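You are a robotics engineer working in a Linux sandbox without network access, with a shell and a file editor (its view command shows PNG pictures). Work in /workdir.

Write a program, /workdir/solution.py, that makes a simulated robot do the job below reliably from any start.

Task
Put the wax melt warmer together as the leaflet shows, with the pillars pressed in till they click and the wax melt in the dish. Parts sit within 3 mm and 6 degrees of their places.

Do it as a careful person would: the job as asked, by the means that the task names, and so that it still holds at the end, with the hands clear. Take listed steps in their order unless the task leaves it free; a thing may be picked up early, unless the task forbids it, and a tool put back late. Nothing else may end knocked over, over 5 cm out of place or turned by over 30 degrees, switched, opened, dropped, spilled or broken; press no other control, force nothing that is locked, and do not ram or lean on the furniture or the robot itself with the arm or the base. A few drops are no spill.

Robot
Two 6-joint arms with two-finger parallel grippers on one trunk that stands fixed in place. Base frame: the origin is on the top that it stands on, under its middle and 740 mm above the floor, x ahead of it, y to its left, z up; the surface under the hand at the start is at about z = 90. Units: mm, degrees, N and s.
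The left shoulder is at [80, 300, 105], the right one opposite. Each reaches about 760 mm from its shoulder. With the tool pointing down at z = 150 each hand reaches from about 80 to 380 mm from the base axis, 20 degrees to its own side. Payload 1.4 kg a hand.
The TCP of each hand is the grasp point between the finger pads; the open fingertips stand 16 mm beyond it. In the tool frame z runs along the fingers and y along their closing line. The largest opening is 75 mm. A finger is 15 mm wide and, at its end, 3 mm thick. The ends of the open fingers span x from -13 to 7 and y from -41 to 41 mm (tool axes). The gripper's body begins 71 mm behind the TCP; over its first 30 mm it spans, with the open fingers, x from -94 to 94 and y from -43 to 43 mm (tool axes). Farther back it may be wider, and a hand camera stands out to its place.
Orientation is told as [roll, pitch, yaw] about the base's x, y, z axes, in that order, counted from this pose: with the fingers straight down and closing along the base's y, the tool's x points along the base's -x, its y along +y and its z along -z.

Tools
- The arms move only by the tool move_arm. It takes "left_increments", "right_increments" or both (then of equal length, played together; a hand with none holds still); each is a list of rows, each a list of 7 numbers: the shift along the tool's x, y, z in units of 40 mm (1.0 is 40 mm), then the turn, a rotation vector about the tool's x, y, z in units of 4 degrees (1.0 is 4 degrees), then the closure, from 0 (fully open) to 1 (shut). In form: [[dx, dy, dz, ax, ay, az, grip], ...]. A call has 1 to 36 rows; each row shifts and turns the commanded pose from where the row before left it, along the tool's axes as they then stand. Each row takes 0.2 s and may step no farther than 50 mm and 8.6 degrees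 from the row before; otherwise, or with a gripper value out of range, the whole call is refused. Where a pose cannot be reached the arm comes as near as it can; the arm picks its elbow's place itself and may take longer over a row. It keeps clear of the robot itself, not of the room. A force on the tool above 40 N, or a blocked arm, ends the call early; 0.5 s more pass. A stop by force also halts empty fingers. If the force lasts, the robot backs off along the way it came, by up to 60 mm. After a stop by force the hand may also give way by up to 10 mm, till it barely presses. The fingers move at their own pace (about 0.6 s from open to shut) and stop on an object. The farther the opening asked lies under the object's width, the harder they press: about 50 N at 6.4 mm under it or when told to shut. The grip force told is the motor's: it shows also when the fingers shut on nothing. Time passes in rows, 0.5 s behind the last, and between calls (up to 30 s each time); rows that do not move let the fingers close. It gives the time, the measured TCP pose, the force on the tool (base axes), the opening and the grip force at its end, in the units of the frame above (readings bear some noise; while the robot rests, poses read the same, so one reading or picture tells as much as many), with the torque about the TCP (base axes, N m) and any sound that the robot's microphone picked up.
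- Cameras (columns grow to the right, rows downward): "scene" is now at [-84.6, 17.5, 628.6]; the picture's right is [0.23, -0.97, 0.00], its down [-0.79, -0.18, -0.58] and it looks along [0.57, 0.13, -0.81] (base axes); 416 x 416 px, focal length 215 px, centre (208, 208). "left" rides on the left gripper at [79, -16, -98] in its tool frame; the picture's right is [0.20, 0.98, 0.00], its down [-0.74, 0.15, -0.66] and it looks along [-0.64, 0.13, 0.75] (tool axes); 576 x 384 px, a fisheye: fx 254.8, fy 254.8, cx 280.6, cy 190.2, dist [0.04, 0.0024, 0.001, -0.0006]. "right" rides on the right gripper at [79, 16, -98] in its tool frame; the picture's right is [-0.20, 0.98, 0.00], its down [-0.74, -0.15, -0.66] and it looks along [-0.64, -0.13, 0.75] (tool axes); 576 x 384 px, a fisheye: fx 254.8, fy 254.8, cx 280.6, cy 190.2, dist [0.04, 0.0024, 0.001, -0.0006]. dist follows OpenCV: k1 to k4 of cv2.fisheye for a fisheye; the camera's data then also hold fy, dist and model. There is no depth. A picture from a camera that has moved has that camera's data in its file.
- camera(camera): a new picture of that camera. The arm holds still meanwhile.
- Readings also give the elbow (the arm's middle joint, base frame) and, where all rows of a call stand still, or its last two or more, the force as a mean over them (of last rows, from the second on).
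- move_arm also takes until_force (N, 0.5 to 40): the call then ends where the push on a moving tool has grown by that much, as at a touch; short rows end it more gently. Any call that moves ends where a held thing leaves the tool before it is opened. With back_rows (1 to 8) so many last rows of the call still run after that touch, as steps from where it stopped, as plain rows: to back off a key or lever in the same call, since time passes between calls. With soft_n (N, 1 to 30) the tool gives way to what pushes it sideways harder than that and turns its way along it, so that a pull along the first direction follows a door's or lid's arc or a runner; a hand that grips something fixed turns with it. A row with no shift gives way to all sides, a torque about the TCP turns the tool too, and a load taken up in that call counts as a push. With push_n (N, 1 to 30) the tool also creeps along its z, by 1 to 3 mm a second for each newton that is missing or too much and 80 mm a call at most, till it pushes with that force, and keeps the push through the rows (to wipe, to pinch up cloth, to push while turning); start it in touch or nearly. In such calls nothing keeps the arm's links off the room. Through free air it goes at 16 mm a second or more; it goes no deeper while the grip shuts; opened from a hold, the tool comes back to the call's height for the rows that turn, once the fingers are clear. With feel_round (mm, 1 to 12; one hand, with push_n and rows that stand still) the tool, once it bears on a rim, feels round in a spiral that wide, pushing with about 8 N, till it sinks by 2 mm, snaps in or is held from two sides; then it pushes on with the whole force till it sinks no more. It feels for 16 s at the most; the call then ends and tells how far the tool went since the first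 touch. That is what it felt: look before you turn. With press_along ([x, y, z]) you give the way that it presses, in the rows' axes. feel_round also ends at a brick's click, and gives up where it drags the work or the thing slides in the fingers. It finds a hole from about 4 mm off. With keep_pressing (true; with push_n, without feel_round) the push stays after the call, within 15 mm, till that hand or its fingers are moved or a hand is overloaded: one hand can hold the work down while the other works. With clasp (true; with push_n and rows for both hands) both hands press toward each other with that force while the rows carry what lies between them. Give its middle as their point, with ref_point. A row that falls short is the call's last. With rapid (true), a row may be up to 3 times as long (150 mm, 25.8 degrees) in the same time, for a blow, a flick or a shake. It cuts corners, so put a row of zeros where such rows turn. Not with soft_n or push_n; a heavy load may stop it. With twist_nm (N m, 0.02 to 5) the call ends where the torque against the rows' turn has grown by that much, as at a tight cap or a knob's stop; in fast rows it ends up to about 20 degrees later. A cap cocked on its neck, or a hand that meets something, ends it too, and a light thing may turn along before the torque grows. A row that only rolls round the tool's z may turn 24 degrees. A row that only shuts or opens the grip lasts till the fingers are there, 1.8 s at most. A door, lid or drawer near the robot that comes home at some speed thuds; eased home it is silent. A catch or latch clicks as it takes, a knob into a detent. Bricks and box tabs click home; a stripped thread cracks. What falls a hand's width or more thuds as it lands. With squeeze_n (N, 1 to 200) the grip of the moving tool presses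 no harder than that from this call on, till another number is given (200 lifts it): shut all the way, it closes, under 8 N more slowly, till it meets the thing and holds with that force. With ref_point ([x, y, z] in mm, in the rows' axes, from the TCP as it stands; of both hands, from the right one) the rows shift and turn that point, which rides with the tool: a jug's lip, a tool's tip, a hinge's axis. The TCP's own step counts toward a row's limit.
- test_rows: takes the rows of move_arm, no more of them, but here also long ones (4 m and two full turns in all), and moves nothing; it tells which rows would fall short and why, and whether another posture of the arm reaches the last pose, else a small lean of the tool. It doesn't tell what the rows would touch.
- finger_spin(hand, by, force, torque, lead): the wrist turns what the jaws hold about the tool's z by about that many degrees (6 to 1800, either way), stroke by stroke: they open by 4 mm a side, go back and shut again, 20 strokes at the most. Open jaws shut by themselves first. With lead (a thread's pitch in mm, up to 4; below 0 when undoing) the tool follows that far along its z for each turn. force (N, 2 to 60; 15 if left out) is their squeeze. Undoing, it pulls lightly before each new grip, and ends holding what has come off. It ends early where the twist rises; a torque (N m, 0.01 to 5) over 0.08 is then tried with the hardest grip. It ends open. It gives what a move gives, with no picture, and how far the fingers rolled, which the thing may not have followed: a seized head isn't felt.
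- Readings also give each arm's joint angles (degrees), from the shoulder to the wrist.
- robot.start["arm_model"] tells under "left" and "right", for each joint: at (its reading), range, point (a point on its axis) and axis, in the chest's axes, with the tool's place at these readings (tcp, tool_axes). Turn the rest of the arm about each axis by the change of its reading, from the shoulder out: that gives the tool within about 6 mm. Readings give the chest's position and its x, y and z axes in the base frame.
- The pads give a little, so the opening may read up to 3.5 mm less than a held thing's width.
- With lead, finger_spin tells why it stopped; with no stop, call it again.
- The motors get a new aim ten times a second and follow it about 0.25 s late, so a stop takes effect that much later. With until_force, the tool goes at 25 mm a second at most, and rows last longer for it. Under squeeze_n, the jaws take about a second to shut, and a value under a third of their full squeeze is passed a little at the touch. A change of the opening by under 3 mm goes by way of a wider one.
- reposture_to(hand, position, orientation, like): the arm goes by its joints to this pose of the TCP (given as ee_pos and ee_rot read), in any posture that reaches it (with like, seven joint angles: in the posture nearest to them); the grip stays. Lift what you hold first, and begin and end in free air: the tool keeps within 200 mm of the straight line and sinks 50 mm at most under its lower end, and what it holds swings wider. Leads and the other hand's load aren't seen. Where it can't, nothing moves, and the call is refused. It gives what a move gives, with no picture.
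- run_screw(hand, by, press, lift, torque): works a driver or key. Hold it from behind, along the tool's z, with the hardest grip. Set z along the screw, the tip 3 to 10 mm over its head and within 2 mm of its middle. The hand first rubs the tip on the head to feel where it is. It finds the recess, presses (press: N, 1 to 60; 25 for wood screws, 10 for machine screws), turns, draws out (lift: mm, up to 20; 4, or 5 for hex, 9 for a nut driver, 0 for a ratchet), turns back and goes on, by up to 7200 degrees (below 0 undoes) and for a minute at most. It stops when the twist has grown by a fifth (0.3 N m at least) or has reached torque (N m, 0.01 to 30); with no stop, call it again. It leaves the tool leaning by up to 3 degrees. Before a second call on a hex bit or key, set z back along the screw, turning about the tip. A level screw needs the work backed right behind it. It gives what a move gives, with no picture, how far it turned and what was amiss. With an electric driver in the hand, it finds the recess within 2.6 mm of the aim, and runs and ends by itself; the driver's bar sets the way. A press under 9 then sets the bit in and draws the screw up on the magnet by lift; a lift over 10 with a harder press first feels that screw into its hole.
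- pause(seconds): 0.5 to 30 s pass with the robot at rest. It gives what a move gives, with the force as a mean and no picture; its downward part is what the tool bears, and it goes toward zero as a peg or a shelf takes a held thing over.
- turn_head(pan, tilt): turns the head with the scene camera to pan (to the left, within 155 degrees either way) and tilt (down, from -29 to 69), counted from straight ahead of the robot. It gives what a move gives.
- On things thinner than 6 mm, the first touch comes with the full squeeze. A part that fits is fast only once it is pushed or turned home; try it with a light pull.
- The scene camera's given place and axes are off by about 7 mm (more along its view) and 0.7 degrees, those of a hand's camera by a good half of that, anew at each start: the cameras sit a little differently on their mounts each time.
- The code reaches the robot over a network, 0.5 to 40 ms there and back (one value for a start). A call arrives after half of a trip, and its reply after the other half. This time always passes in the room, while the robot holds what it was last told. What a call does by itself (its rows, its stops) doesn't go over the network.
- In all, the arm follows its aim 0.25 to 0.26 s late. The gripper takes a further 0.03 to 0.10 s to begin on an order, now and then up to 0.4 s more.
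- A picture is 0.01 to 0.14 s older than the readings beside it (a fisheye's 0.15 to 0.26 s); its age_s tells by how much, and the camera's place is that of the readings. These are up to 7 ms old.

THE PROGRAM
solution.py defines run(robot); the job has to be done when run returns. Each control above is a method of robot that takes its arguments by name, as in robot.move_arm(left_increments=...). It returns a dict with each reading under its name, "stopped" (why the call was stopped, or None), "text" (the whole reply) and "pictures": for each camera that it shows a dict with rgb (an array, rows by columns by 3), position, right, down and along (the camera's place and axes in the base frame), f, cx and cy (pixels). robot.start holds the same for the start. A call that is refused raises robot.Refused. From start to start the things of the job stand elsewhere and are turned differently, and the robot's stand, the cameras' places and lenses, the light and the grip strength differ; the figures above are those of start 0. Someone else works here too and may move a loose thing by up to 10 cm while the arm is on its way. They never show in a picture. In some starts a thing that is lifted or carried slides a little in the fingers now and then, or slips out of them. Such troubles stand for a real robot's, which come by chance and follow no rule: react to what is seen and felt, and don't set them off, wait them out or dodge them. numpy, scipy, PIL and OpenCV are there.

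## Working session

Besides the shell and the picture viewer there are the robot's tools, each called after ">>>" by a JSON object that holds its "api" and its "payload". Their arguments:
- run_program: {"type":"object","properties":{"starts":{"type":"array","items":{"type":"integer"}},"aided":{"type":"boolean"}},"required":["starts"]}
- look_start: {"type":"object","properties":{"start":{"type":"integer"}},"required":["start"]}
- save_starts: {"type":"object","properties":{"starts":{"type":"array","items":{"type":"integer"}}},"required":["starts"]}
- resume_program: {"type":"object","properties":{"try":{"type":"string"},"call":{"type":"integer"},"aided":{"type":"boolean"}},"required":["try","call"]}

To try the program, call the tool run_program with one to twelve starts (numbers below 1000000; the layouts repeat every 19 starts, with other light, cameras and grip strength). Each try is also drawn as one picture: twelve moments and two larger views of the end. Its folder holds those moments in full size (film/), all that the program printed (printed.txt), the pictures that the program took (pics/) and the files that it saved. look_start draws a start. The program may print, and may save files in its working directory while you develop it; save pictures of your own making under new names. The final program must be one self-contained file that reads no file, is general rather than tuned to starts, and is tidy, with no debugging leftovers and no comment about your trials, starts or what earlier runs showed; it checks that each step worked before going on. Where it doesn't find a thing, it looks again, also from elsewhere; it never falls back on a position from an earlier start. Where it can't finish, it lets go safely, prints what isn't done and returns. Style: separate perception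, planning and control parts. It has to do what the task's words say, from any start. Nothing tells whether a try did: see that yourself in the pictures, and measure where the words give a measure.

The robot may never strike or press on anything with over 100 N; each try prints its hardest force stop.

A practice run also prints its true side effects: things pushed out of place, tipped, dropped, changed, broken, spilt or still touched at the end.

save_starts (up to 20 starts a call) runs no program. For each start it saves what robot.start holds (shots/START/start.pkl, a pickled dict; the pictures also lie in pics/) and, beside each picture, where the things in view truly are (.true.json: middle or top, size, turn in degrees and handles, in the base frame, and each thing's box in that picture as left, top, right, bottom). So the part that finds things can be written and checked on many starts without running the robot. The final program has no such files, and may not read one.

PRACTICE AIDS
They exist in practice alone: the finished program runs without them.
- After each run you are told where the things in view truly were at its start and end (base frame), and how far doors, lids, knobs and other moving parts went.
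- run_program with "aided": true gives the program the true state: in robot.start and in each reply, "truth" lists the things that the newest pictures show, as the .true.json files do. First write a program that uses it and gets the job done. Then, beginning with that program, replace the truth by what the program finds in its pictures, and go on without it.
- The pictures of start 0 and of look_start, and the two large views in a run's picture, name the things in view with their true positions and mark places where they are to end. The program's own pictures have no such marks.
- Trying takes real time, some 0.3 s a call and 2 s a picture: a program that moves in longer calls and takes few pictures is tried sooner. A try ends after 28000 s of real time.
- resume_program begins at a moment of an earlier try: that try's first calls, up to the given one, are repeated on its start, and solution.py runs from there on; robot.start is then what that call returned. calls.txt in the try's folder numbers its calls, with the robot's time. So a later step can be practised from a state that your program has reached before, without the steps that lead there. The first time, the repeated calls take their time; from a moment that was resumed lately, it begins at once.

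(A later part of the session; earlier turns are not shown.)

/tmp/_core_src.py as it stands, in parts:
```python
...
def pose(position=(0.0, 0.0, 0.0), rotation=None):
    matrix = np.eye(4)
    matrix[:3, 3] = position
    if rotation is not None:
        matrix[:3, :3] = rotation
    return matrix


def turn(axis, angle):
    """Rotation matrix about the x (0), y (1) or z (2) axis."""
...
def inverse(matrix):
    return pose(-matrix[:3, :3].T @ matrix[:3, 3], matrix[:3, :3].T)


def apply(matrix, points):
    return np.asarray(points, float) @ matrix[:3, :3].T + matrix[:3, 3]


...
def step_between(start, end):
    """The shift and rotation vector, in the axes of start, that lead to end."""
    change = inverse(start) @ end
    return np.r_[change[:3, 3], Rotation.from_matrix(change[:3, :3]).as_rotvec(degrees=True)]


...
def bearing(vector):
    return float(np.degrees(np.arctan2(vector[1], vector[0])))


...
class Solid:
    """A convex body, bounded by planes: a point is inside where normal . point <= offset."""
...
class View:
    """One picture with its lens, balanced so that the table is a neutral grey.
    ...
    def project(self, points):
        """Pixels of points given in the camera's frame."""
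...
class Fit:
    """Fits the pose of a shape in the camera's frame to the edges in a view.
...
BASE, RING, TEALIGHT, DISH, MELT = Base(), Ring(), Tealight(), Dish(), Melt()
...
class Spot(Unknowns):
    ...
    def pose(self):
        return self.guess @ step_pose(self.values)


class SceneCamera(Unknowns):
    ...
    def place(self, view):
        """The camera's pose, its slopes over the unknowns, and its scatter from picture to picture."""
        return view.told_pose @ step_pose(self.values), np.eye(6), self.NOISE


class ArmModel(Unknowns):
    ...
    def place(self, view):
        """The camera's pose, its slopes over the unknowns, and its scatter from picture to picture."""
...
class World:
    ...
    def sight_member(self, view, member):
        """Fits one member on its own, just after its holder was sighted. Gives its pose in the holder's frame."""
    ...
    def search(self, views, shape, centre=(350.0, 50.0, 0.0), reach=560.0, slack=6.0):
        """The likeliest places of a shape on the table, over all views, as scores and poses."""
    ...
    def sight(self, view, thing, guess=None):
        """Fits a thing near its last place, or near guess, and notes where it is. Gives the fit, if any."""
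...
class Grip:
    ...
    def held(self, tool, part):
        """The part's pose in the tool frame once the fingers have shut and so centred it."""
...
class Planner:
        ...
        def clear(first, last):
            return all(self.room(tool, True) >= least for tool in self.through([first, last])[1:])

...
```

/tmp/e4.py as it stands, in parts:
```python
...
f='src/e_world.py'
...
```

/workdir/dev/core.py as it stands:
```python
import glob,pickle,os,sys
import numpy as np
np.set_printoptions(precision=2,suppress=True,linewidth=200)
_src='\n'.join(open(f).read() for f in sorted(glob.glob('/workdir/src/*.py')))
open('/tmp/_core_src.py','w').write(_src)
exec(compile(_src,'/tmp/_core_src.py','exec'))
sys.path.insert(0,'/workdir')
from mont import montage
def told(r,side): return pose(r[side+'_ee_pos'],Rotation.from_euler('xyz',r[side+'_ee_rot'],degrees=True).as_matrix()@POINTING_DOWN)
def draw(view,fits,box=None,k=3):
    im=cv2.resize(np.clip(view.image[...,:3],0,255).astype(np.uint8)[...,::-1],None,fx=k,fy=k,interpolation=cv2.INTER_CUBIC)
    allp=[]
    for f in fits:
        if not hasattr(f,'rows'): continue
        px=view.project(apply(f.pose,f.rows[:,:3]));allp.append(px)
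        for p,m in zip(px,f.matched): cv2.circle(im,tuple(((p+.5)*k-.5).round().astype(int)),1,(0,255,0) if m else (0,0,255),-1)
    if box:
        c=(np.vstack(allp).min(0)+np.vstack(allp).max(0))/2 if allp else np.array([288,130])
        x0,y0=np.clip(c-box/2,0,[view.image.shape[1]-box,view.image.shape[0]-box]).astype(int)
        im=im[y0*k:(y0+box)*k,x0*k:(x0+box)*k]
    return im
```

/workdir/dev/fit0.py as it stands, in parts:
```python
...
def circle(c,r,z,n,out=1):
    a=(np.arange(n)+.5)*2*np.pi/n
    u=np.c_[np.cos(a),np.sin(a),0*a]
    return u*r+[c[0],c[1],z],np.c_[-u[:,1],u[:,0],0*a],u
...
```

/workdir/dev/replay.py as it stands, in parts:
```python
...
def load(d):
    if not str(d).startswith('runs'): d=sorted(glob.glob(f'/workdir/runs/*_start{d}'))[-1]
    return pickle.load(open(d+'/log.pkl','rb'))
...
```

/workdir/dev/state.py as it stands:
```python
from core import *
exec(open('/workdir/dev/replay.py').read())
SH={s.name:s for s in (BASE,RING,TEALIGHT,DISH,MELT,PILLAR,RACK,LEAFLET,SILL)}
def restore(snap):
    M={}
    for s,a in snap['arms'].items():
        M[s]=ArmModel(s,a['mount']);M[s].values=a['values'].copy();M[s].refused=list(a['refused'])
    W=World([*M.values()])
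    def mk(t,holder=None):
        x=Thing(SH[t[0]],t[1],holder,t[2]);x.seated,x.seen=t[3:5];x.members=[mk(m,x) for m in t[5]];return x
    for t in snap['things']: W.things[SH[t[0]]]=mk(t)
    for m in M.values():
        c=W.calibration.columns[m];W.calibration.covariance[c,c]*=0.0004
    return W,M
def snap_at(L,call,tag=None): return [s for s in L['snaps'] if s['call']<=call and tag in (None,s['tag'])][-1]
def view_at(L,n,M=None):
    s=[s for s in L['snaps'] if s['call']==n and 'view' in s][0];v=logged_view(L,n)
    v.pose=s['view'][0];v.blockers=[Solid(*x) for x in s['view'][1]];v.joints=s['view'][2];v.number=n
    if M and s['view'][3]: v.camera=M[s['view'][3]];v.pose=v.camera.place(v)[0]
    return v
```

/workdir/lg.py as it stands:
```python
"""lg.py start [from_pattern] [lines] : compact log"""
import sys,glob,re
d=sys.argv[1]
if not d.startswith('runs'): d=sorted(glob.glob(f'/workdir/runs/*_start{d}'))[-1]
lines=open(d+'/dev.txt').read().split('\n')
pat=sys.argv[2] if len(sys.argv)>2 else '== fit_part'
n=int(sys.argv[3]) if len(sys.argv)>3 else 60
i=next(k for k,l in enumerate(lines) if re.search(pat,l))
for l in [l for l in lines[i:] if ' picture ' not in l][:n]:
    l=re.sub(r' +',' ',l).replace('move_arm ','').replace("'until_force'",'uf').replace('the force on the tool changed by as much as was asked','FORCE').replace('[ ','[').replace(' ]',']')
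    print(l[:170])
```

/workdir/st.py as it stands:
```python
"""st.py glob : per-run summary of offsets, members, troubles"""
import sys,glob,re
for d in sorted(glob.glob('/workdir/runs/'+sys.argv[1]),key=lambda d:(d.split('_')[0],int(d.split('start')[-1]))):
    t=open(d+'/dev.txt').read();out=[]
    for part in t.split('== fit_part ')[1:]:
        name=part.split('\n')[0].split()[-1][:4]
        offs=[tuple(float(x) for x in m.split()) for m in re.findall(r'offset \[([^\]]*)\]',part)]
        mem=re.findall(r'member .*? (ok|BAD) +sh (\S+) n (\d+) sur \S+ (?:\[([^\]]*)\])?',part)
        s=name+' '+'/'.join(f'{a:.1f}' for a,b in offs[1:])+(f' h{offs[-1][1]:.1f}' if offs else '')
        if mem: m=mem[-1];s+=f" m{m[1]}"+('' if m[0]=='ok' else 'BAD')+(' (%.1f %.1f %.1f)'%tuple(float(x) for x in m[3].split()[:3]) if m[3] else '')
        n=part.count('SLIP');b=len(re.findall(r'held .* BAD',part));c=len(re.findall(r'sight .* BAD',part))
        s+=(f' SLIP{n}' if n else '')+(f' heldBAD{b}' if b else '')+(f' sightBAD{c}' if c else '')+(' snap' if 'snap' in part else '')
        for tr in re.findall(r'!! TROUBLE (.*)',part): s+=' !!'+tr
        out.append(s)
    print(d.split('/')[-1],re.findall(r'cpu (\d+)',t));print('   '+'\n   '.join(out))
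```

```bash
cd /workdir; python3 st.py '025_start251' | head -8; python3 lg.py 251 'fit_part brass' 200 | grep -v -E 'guess|sight #' | cut -c1-260 | head -60
```

```text
025_start251 ['855']
   teal 0.4/0.6 h-0.1 m1.00 (0.0 -0.0 0.3)
   pill 48.1/10.9/18.4/12.0/4.1/3.2/6.0/1.1/30.2/5.5/0.9/18.5/2.4/1.1/0.6/0.7/0.7/0.2/2.1 h-12.2 m0.00BAD SLIP3 heldBAD16 sightBAD9 !!the left arm does not get there
   pill 0.9/1.7/1.4 h-2.0 m0.87 (-0.3 0.0 -0.5) SLIP1 snap
   pill  sightBAD6 !!the brass pillar slipped out of the fingers
   pill  sightBAD6 !!the brass pillar or its place is out of reach
   pill  sightBAD6 !!the brass pillar or its place is out of reach
   pill  sightBAD6 !!the brass pillar or its place is out of reach
== fit_part brass pillar
 move ('left', array([373., 261., 11.]), array([260., 210., 11.]))
== take left brass pillar brass pillar
#56 left n=1 t=99.0 [235.6, 217.5, 80.9] F [-1.3, 0.9, 0.2] w 41.1 0.1 
#57 left n=11 t=101.9 [381.8, 246.5, 139.9] F [-2.9, 1.0, -1.5] w 41.1 0.2 
 how [8. 15. 0. 0.]
#60 left n=5 t=104.5 [385.8, 246.4, 108.5] F [-0.2, 0.9, 0.6] w 41.1 0.1 
#63 left n=2 t=106.7 [390.0, 246.0, 95.4] F [-0.2, -0.5, 0.7] w 41.1 0.0 
#66 left n=2 t=109.0 {'squeeze_n': 60.0} [390.0, 246.3, 95.6] F [0.2, -0.1, 0.3] w 14.0 58.7 
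#67 left n=4 t=110.3 [389.9, 247.2, 115.6] F [0.2, -0.3, -2.0] w 14.0 59.1 
 held brass pillar ok sh 0.61 n 51 sur 2.0 [-0.21 0.11 1.07 -0.14 0.57 0.03]
== put left brass pillar
#70 left n=13 t=114.7 [274.3, 193.8, 135.7] F [0.4, -0.1, 0.0] w 13.9 58.5 
 held brass pillar BAD sh 0.54 n 45 sur 3.8 [-0.21 0.11 1.07 -0.14 0.57 0.03]
 offset [0.7 38.5]
#73 left n=4 t=117.4 [294.2, 181.0, 124.1] F [-0.1, -1.9, 18.3] w 13.9 59.3 
 held brass pillar BAD sh 0.54 n 43 sur 3.0 [-0.21 0.11 1.07 -0.14 0.57 0.03]
 offset [48.1 28.47]
#76 left n=2 t=119.8 [252.2, 203.5, 123.4] F [-0.7, -0.6, 0.3] w 13.8 58.4 
 held brass pillar SLIP ok sh 0.58 n 45 sur 2.5 [3.99 -0.13 3.15 0.89 -18.68 -0.07]
 offset [10.88 28.04]
#79 left n=6 t=122.9 [264.7, 197.9, 110.2] F [0.8, -1.0, 16.3] w 13.6 59.3 
 held brass pillar BAD sh 0.58 n 19 sur 1.9 [3.99 -0.13 3.15 0.89 -18.68 -0.07]
 offset [18.45 20.02]
#82 left n=1 t=125.1 [280.6, 192.7, 122.6] F [-3.2, 1.5, -2.5] w 13.6 59.2 
 held brass pillar SLIP ok sh 0.78 n 63 sur 2.0 [4.37 -0.37 15.82 0.39 -22.03 -0.08]
 offset [11.98 17.15]
#85 left n=2 t=127.4 [280.5, 193.0, 119.6] F [-0.9, 0.1, 6.4] w 13.6 59.1 
 held brass pillar ok sh 0.78 n 63 sur 1.0 [4.07 -0.39 16.34 0.33 -22.34 -0.08]
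 offset [4.13 16.15]
#88 left n=2 t=129.7 [275.8, 194.5, 118.4] F [0.1, -1.2, 7.6] w 13.7 59.2 
 held brass pillar SLIP ok sh 0.74 n 57 sur 1.2 [3.64 -0.46 15.62 0.08 -28.61 -0.11]
 offset [3.19 16.6]
#91 left n=2 t=132.1 [276.2, 195.0, 115.2] F [-2.1, -0.2, 7.4] w 13.9 59.0 
 held brass pillar BAD sh 0.65 n 28 sur 0.6 [3.64 -0.46 15.62 0.08 -28.61 -0.11]
 offset [6. 16.11]
#94 left n=3 t=134.6 [279.7, 191.5, 114.4] F [-1.3, 0.4, 6.3] w 13.6 58.8 
 held brass pillar BAD sh 0.63 n 27 sur 0.7 [3.64 -0.46 15.62 0.08 -28.61 -0.11]
 offset [1.08 13.42]
#97 left n=6 t=137.7 {uf: 11.0} [263.7, 199.6, 107.5] F [-2.7, 1.5, 11.5] w 13.6 58.8 
#98 left n=1 t=138.4 [259.4, 201.0, 108.8] F [2.2, 0.1, 6.1] w 13.6 58.9 
 held brass pillar BAD sh 0.48 n 15 sur 0.3 [3.64 -0.46 15.62 0.08 -28.61 -0.11]
 offset [30.23 12.15]
#102 left n=4 t=142.0 [269.8, 196.0, 124.2] F [-0.2, 0.3, -1.7] w 13.6 58.8 
#103 left n=27 t=148.4 [264.9, 182.0, 143.3] F [-1.1, 1.0, 0.0] w 13.6 58.7 
 held brass pillar BAD sh 0.42 n 16 sur 1.5 [3.64 -0.46 15.62 0.08 -28.61 -0.11]
 offset [5.5 37.13]
#106 left n=5 t=151.3 [268.4, 184.1, 120.3] F [-1.3, 0.0, -0.8] w 13.6 58.6 
 held brass pillar BAD sh 0.46 n 17 sur 1.2 [3.64 -0.46 15.62 0.08 -28.61 -0.11]
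 offset [0.9 14.22]
#109 left n=6 t=154.4 {uf: 11.0} [271.8, 191.6, 110.7] F [1.3, 1.6, 5.8] w 13.6 58.8 
#110 left n=1 t=155.1 [272.3, 193.2, 111.8] F [1.7, -2.3, 1.7] w 13.6 59.1 
 held brass pillar BAD sh 0.39 n 13 sur 0.9 [3.64 -0.46 15.62 0.08 -28.61 -0.11]
 offset [18.46 6.71]
#114 left n=5 t=159.0 [272.6, 191.7, 138.8] F [1.1, -1.5, -1.7] w 13.6 58.8 
#115 left n=1 t=159.8 [267.1, 182.4, 142.8] F [-1.6, 2.5, -2.8] w 13.6 58.6 
 held brass pillar BAD sh 0.32 n 13 sur 0.9 [3.64 -0.46 15.62 0.08 -28.61 -0.11]
 offset [2.44 36.31]
#118 left n=5 t=162.6 [267.6, 184.4, 120.7] F [1.2, -1.0, 0.1] w 13.6 59.0 
 held brass pillar BAD sh 0.41 n 12 sur 1.4 [3.64 -0.46 15.62 0.08 -28.61 -0.11]
```

View /workdir/runs/025_start251/film.png

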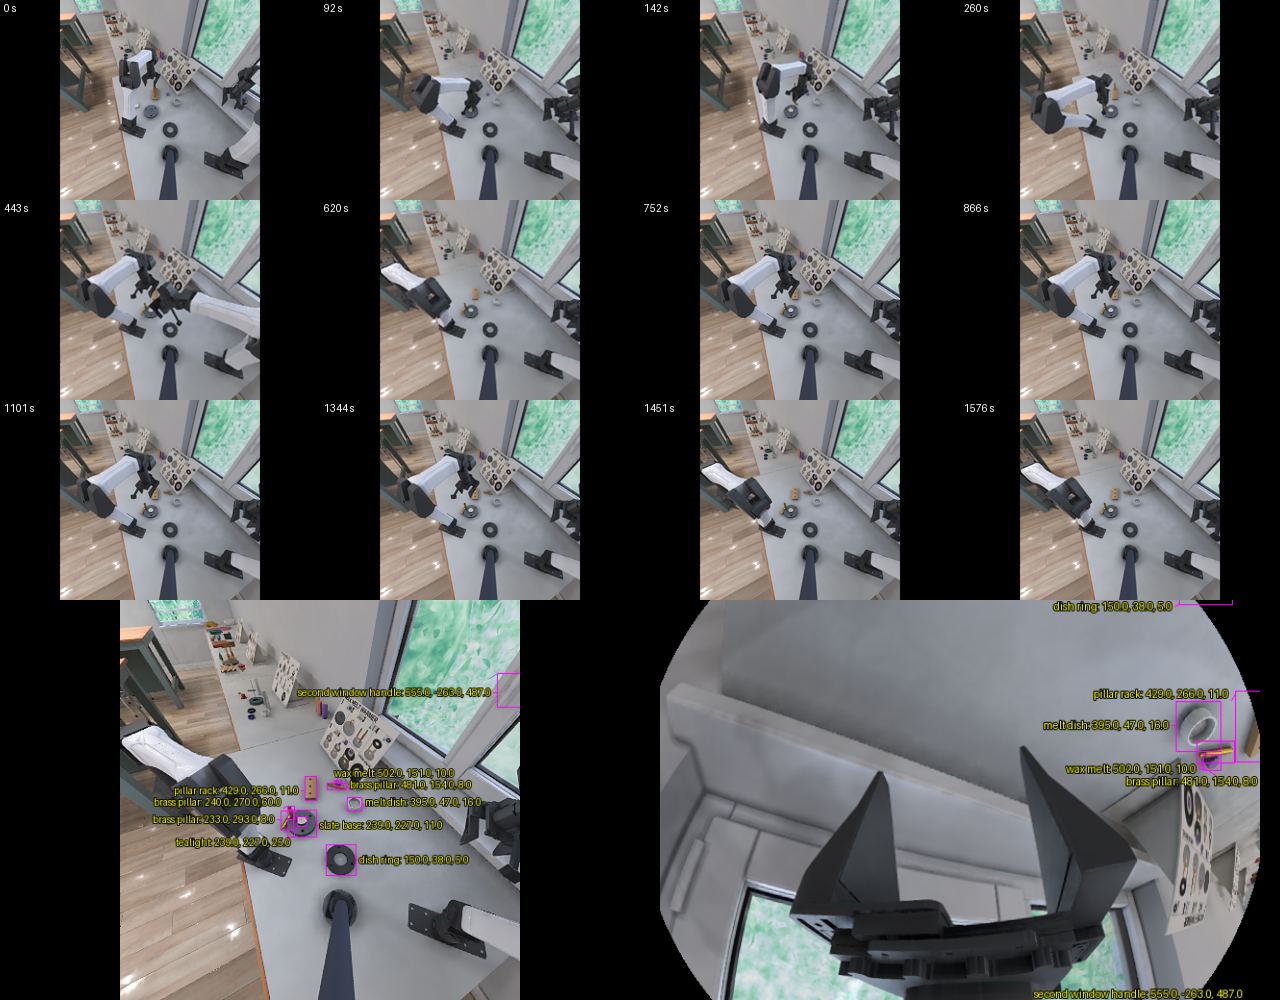

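```bash
cd /workdir; export OMP_NUM_THREADS=1; rm -f v/sv.png; python3 sv.py 251 65,69,72,75,78,84 285 150 200 220 2.2
```

```text
(968, 1320, 3)
```

View /workdir/v/sv.png

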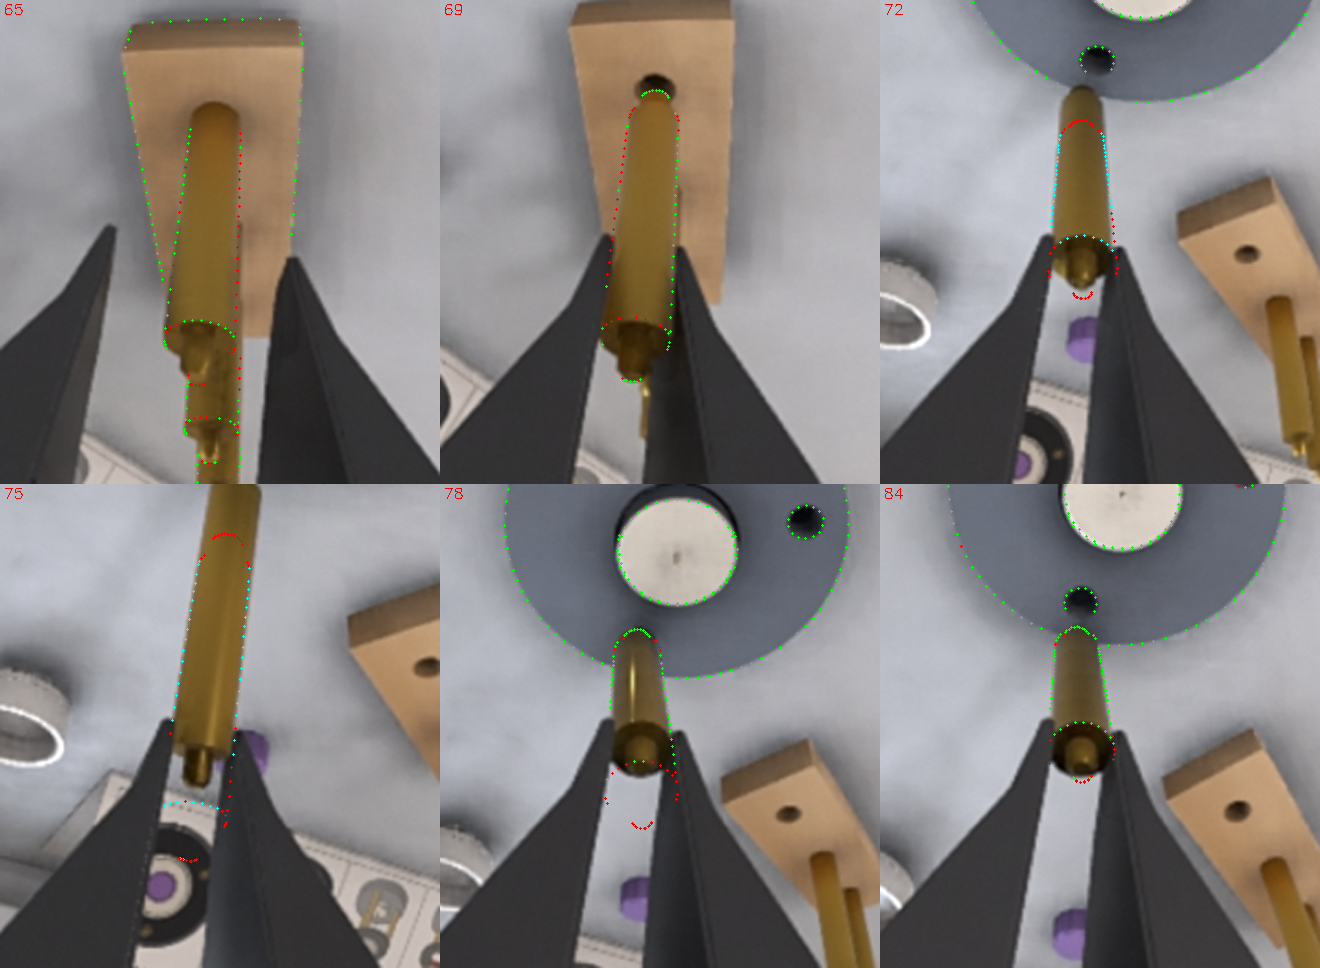

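```bash
cd /workdir; python3 lg.py 251 '^#14[0-9] ' 900 | grep -v -E 'guess|sight #|held' | cut -c1-200 | grep -E 'HUNT|!!|==|move|member|offset|how' | head -50;  grep -m1 'out of reach' runs/025_start251/dev.txt | cut -c1-400; for s in 253 256 257; do grep -B3 -A1 'TROUBLE' runs/025_start$s/dev.txt | sed 's/  */ /g' | cut -c1-330; echo; done
```

```text
 member brass pillar BAD sh 0.00 n 0 sur 0.0 
 member brass pillar BAD sh 0.00 n 0 sur 0.0 
 member brass pillar BAD sh 0.00 n 0 sur 0.0 
!! TROUBLE the left arm does not get there
== survey
== fit_part brass pillar
 move ('left', array([414., 279., 11.]), array([224., 276., 11.]))
== take left brass pillar brass pillar
 how [-3. 15. 0. 0.]
== put left brass pillar
 offset [0.2 34.7]
 offset [0.88 13.46]
 offset [1.71 -1.15]
 offset [1.39 -2.05]
 member brass pillar ok sh 0.87 n 61 sur 1.4 [-0.29 0.04 -0.49 -0.12 -0.21 0.]
== fit_part brass pillar
 move ('left', array([455., 296., 11.]), array([185., 211., 11.]))
== take left brass pillar brass pillar
 how [-1. 10. 0. 0.]
== put left brass pillar
!! TROUBLE the brass pillar slipped out of the fingers
== survey
== hunt brass pillar 
 HUNT brass pillar reach 200.0 at [259. 260. 0.]: 0.66 mid [214.5 300.6 7.4] axis [-1. -0.01 0.]
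== fit_part brass pillar
 move None
== lose brass pillar
!! TROUBLE the brass pillar or its place is out of reach
== survey
== hunt brass pillar 
 HUNT brass pillar reach 200.0 at [215. 301. 0.]: 0.66 mid [214.9 300.8 7.8] axis [-1. -0. 0.]
== fit_part brass pillar
 move None
== lose brass pillar
!! TROUBLE the brass pillar or its place is out of reach
== survey
== hunt brass pillar 
 HUNT brass pillar reach 200.0 at [215. 301. 0.]: 0.66 mid [214.7 301. 7.5] axis [-1. -0. 0.]
== fit_part brass pillar
 move None
== lose brass pillar
!! TROUBLE the brass pillar or its place is out of reach
== survey
== hunt brass pillar 
 HUNT brass pillar reach 200.0 at [215. 301. 0.]: 0.66 mid [214.8 300.9 7.7] axis [-1. -0.01 0.]
== fit_part brass pillar
 move None
== lose brass pillar
!! TROUBLE the brass pillar or its place is out of reach
== survey
#150 move_arm left n=1 t=189.1  [262.1, 165.0, 188.2] F [0.1, 0.8, -1.4] w 23.6 0.1  {'left hand out of reach, approached as far as the arm can': 'row 1 (row 1: joint 4 at its end (1 is at the shoulder); short by 11.0 mm and 0.0 degrees)'}
 sight #91 slate base ok sh 0.72 n 151 sur 0.7 [ 504.81 -230.04 0.25] yaw -158.4 tilt 0.0
 member tealight BAD sh 0.40 n 24 sur 0.4 
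#92 move_arm right n=1 t=144.5 [483.2, -221.0, 138.6] F [0.4, -0.3, -1.7] w 46.9 0.1 
!! TROUBLE the tealight does not show in its place
== survey
--
 sight #368 slate base ok sh 0.77 n 224 sur 0.9 [ 503.98 -230.02 -0.33] yaw -158.0 tilt 0.1
 member wax melt BAD sh 0.42 n 20 sur 2.7 
#369 move_arm right n=2 t=514.9 [483.6, -223.4, 227.6] F [-4.0, -0.5, -2.5] w 33.8 0.0 {'right hand out of reach, approached as far as the arm can': 'row 2 (row 2: joint 4 at its end (1 is at the shoulder); short by 8.0 mm and 0.0 degrees)'}
!! TROUBLE the right arm does not get there
== survey

 held brass pillar ok sh 0.78 n 64 sur 2.6 [-0.95 0.34 -0.62 0.13 0.98 -0.01]
== put left brass pillar
#110 move_arm left n=15 t=156.6 [374.9, 342.1, 145.6] F [-0.1, -0.1, -0.8] w 0.0 43.9 stopped in row 14 (left hand): the held thing left the tool; the commanded pose is now the meas 
!! TROUBLE the brass pillar slipped out of the fingers
== survey
--
 sight #192 slate base ok sh 0.93 n 158 sur 0.9 [342.54 415.26 -0.09] yaw -153.2 tilt 0.1
 offset [ 1.57 10.03]
#193 move_arm left n=5 t=301.5 [366.2, 360.1, 96.5] F [0.5, -0.3, -3.2] w 13.6 56.9 
!! TROUBLE the place of the brass pillar is out of the left hand's reach
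== survey

 sight #249 slate base ok sh 0.83 n 260 sur 1.4 [243.86 165.39 0.14] yaw -166.3 tilt 0.1
 member wax melt BAD sh 0.50 n 24 sur 2.8 
#250 move_arm left n=1 t=312.6 [229.6, 182.1, 228.1] F [-1.7, 1.5, -3.2] w 33.8 0.0 {'left hand out of reach, approached as far as the arm can': 'row 1 (row 1: joint 4 at its end (1 is at the shoulder); short by 6.0 mm and 0.0 degrees)'}
!! TROUBLE the left arm does not get there
== survey
```

```bash
cd /workdir; export OMP_NUM_THREADS=1; grep -E 'member|picture' runs/025_start253/dev.txt | grep -B1 -E 'member (teal|wax)' | sed 's/  */ /g' | cut -c1-80 | paste - - | head; grep -E 'member|picture' runs/025_start257/dev.txt | grep -B1 -E 'member (wax)' | sed 's/  */ /g' | paste - -; rm -f v/sv.png; python3 sv.py 253 85,88,91,365,368 290 130 150 130 3; cp v/sv.png v/a.png; python3 sv.py 257 246,249 290 130 150 130 3; python3 -c "
import cv2
a=cv2.imread('v/a.png');b=cv2.imread('v/sv.png');a[390:,900:]=b[:390,450:900];cv2.imwrite('v/sv.png',a)"
```

```text
#85 picture right	 member tealight BAD sh 0.41 n 25 sur 0.6 
#88 picture right	 member tealight BAD sh 0.40 n 24 sur 0.3 
#91 picture right	 member tealight BAD sh 0.40 n 24 sur 0.4 
--	#362 picture right
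 member wax melt BAD sh 0.40 n 19 sur 2.8 	#365 picture right
 member wax melt BAD sh 0.46 n 22 sur 3.1 	#368 picture right
 member wax melt BAD sh 0.42 n 20 sur 2.7 	
#243 picture left	 member wax melt BAD sh 0.36 n 17 sur 2.3 
#246 picture left	 member wax melt BAD sh 0.53 n 23 sur 0.5 
#249 picture left	 member wax melt BAD sh 0.50 n 24 sur 2.8 
(780, 1350, 3)
(390, 900, 3)
```

View /workdir/v/sv.png

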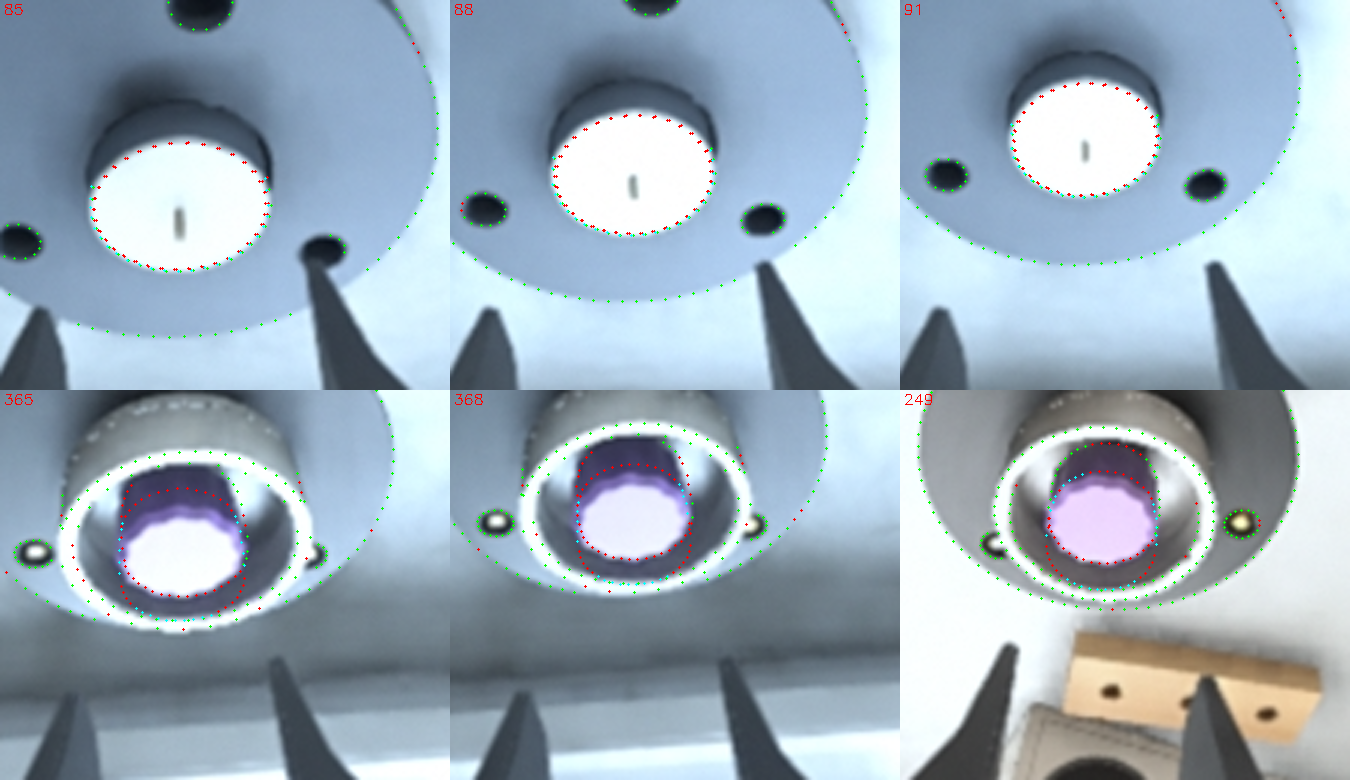

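```bash
cd /workdir; export OMP_NUM_THREADS=1; cat dev/replay.py; ls runs | cut -c1-3 | uniq -c | tail -12; cat > t36.py <<'EOF'
"""collects member views and held views from the logs into small pickles"""
import sys,re;sys.path.insert(0,'dev')
from state import *
out=[];held=[]
for d in sorted(glob.glob('runs/02[2-9]*')):
    if not os.path.exists(d+'/log.pkl'): continue
    L=load(d);n=None
    if not L.get('snaps') or not any('view' in s for s in L['snaps']): continue
    lines=open(d+'/dev.txt').read().split('\n')
    for l in lines:
        m=re.match(r'#(\d+) picture',l)
        if m: n=int(m[1])
        if l.startswith('    member'):
            s=[s for s in L['snaps'] if s['call']==n and 'view' in s][0]
            out.append((d[5:],n,l.strip(),s,L['calls'][n]))
        if l.startswith('    held'):
            s=[s for s in L['snaps'] if s['call']==n and 'view' in s][0]
            h=[h for h in L['held'] if h[0]==n][0]
            held.append((d[5:],n,l.strip(),s,L['calls'][n],h))
pickle.dump(out,open('dev/members.pkl','wb'));pickle.dump(held,open('dev/held.pkl','wb'));print(len(out),len(held))
EOF
python3 t36.py; ls -la dev/*.pkl
```

```text
"""helpers to load logged pictures"""
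def load(d):
    if not str(d).startswith('runs'): d=sorted(glob.glob(f'/workdir/runs/*_start{d}'))[-1]
    return pickle.load(open(d+'/log.pkl','rb'))
def logged_view(L,n):
    p=dict(list(L['calls'][n][2]['pictures'].values())[0]);p['rgb']=cv2.imdecode(p['rgb'],1);return View(p)
      6 014
      5 015
      1 016
     10 017
     12 018
      6 019
      8 020
      8 021
      8 022
     10 023
     12 024
     12 025
281 1708
-rw-r--r-- 1 agent agent 514690876 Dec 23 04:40 dev/held.pkl
-rw-r--r-- 1 agent agent  86626040 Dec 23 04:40 dev/members.pkl
```

```bash
cd /workdir; export OMP_NUM_THREADS=1; cat > dev/cases.py <<'EOF'
from state import *
def view_of(s,call,M):
    p=dict(list(call[2]['pictures'].values())[0]);p['rgb']=cv2.imdecode(p['rgb'],1);v=View(p)
    v.blockers=[Solid(*x) for x in s['view'][1]];v.joints=s['view'][2];v.camera=M[s['view'][3]];v.pose=v.camera.place(v)[0]
    return v
fits=[]
_f=Fit.__init__
def _fi(s,*a,**k): _f(s,*a,**k);fits.append(s)
Fit.__init__=_fi
def tile(v,f,size=130,k=2.6,label='',at=None):
    px=v.project(apply(f.pose,f.rows[:,:3])) if hasattr(f,'rows') else np.array([[288.,150]])
    c=px.mean(0) if at is None else at;x0,y0=np.clip(c-size/2,0,(576-size,384-size)).astype(int)
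    im=cv2.resize(np.clip(v.image[y0:y0+size,x0:x0+size,2::-1]*0.8,0,255).astype(np.uint8),None,fx=k,fy=k,interpolation=cv2.INTER_CUBIC)
    if hasattr(f,'rows'):
        for q,m in zip(px,f.matched): cv2.circle(im,tuple((((q-(x0,y0))+.5)*k-.5).round().astype(int)),1,(0,255,0) if m else (0,0,255),-1)
    cv2.putText(im,label,(3,12),0,.42,(0,0,255),1);return im
def sheet(ims,cols=4,name='v/sv.png'):
    ims=ims+[ims[0]*0]*(-len(ims)%cols);cv2.imwrite(name,np.vstack([np.hstack(ims[i:i+cols]) for i in range(0,len(ims),cols)]))
EOF
cat > t37.py <<'EOF'
import sys,re;sys.path.insert(0,'dev')
from cases import *
shape=globals()[sys.argv[1]]
if len(sys.argv)>2: exec(open(sys.argv[2]).read())
R=[]
for d,n,l,s,call in pickle.load(open('dev/members.pkl','rb')):
    if shape.name not in l: continue
    W,M=restore(s);v=view_of(s,call,M);base=W.things[BASE];W.sight(v,base)
    m=[m for m in base.members if m.shape is shape][-1];fits.clear();r=W.sight_member(v,m);f=fits[-1] if r is not None else fits[0]
    o=step_between(m.pose,inverse(base.pose)@v.pose@f.pose)[:3];old=re.search(r'sh (\S+).*?(?:\[(.*)\])?$',l)
    oo=np.array(old[2].split()[:3],float) if old[2] else np.full(3,np.nan)
    eye=apply(inverse(m.place),v.pose[:3,3]);o2=turn(2,-bearing(eye))@o
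    R.append((f.share,d,n,r is not None,o,oo,float(old[1]),v,f,o2,m.pose[:3,:3]@o))
R.sort(key=lambda r:r[0])
print('n',len(R),'bad',sum(not r[3] for r in R),'share pct',np.percentile([r[0] for r in R],[0,10,50]),'old',np.percentile([r[6] for r in R],[0,10,50]))
D=np.array([r[4]-r[5] for r in R]);print('vs old rms',np.sqrt(np.nanmean(D**2,0)),'mean offset (toward eye, side, up)',np.mean([r[9] for r in R],0),np.std([r[9] for r in R],0))
for r in R[:8]: print(r[1],r[2],r[3],f'{r[0]:.2f}',r[4],'old',r[6],r[5])
sheet([tile(r[7],r[8],90,3.6,f'{r[1]} {r[0]:.2f}') for r in R[:8]+R[len(R)//2::max(len(R)//8,1)][:4]])
EOF
python3 t37.py TEALIGHT; python3 t37.py PILLAR;  python3 t37.py RING; python3 t37.py DISH; rm v/sv.png; python3 t37.py MELT
```

```text
n 44 bad 3 share pct [0.4  0.63 0.97] old [0.4  0.64 0.97]
vs old rms [0.01 0.01 0.01] mean offset (toward eye, side, up) [ 0.2  -0.06  0.16] [0.34 0.23 0.23]
025_start253 88 False 0.40 [-0.24 -0.25 -0.07] old 0.4 [nan nan nan]
025_start253 91 False 0.40 [-0.28 -0.09 -0.07] old 0.4 [nan nan nan]
025_start253 85 False 0.41 [-0.28 -0.21 -0.18] old 0.41 [nan nan nan]
025_start257 58 True 0.57 [ 0.14 -0.22  0.08] old 0.59 [ 0.16 -0.22  0.08]
024_start101 86 True 0.62 [-0.27  0.35  0.18] old 0.62 [-0.3   0.36  0.18]
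023_start230 63 True 0.66 [-0.   -0.38  0.07] old 0.67 [ 0.01 -0.39  0.07]
022_start225 61 True 0.77 [ 0.44 -0.22  0.32] old 0.77 [ 0.45 -0.24  0.33]
023_start232 55 True 0.80 [0.08 0.14 0.14] old 0.8 [0.08 0.16 0.15]
n 127 bad 3 share pct [0.  0.8 0.9] old [0.  0.8 0.9]
vs old rms [0.06 0.07 0.05] mean offset (toward eye, side, up) [-0.56  0.01 -0.25] [0.36 0.16 0.16]
025_start251 143 False 0.00 [-0. -0.  0.] old 0.0 [nan nan nan]
025_start251 146 False 0.00 [-0. -0.  0.] old 0.0 [nan nan nan]
025_start251 149 False 0.00 [-0.  0.  0.] old 0.0 [nan nan nan]
023_start237 153 True 0.70 [ 1.07 -0.77 -0.12] old 0.7 [ 1.06 -0.76 -0.13]
023_start239 120 True 0.73 [-0.16  0.16 -0.41] old 0.71 [-0.17  0.08 -0.41]
025_start249 119 True 0.73 [ 0.35 -0.24 -0.18] old 0.73 [ 0.37 -0.23 -0.18]
023_start237 91 True 0.75 [ 0.31 -0.41 -0.29] old 0.75 [ 0.29 -0.44 -0.29]
023_start237 124 True 0.76 [ 0.21  0.16 -0.51] old 0.76 [ 0.08  0.18 -0.54]
n 37 bad 6 share pct [0.41 0.48 0.82] old [0.36 0.48 0.83]
vs old rms [0.05 0.04 0.02] mean offset (toward eye, side, up) [-0.14 -0.02  0.08] [0.74 0.51 0.25]
025_start253 365 False 0.41 [-1.02 -0.46 -0.02] old 0.46 [nan nan nan]
025_start253 362 False 0.44 [-1.17 -0.44 -0.02] old 0.4 [nan nan nan]
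025_start257 249 False 0.44 [ 0.13  0.3  -0.03] old 0.5 [nan nan nan]
025_start253 368 False 0.46 [-0.85 -0.8  -0.01] old 0.42 [nan nan nan]
025_start257 246 False 0.50 [-0.34  0.12  0.1 ] old 0.53 [nan nan nan]
025_start257 243 False 0.51 [-0.4   0.1   0.15] old 0.36 [nan nan nan]
023_start238 643 True 0.59 [-2.29  2.33  1.41] old 0.55 [-2.3   2.33  1.42]
025_start258 245 True 0.59 [-0.96  0.12  0.17] old 0.61 [-0.93  0.16  0.19]Traceback (most recent call last):
  File "/workdir/t37.py", line 13, in <module>
    R.append((f.share,d,n,r is not None,o,oo,float(old[1]),v,f,o2,m.pose[:3,:3]@o))
                                             ~~~~~^^^^^^^^
ValueError: could not convert string to float: 'ring'
Traceback (most recent call last):
  File "/workdir/t37.py", line 13, in <module>
    R.append((f.share,d,n,r is not None,o,oo,float(old[1]),v,f,o2,m.pose[:3,:3]@o))
                                             ~~~~~^^^^^^^^
ValueError: could not convert string to float: 'ok'
```

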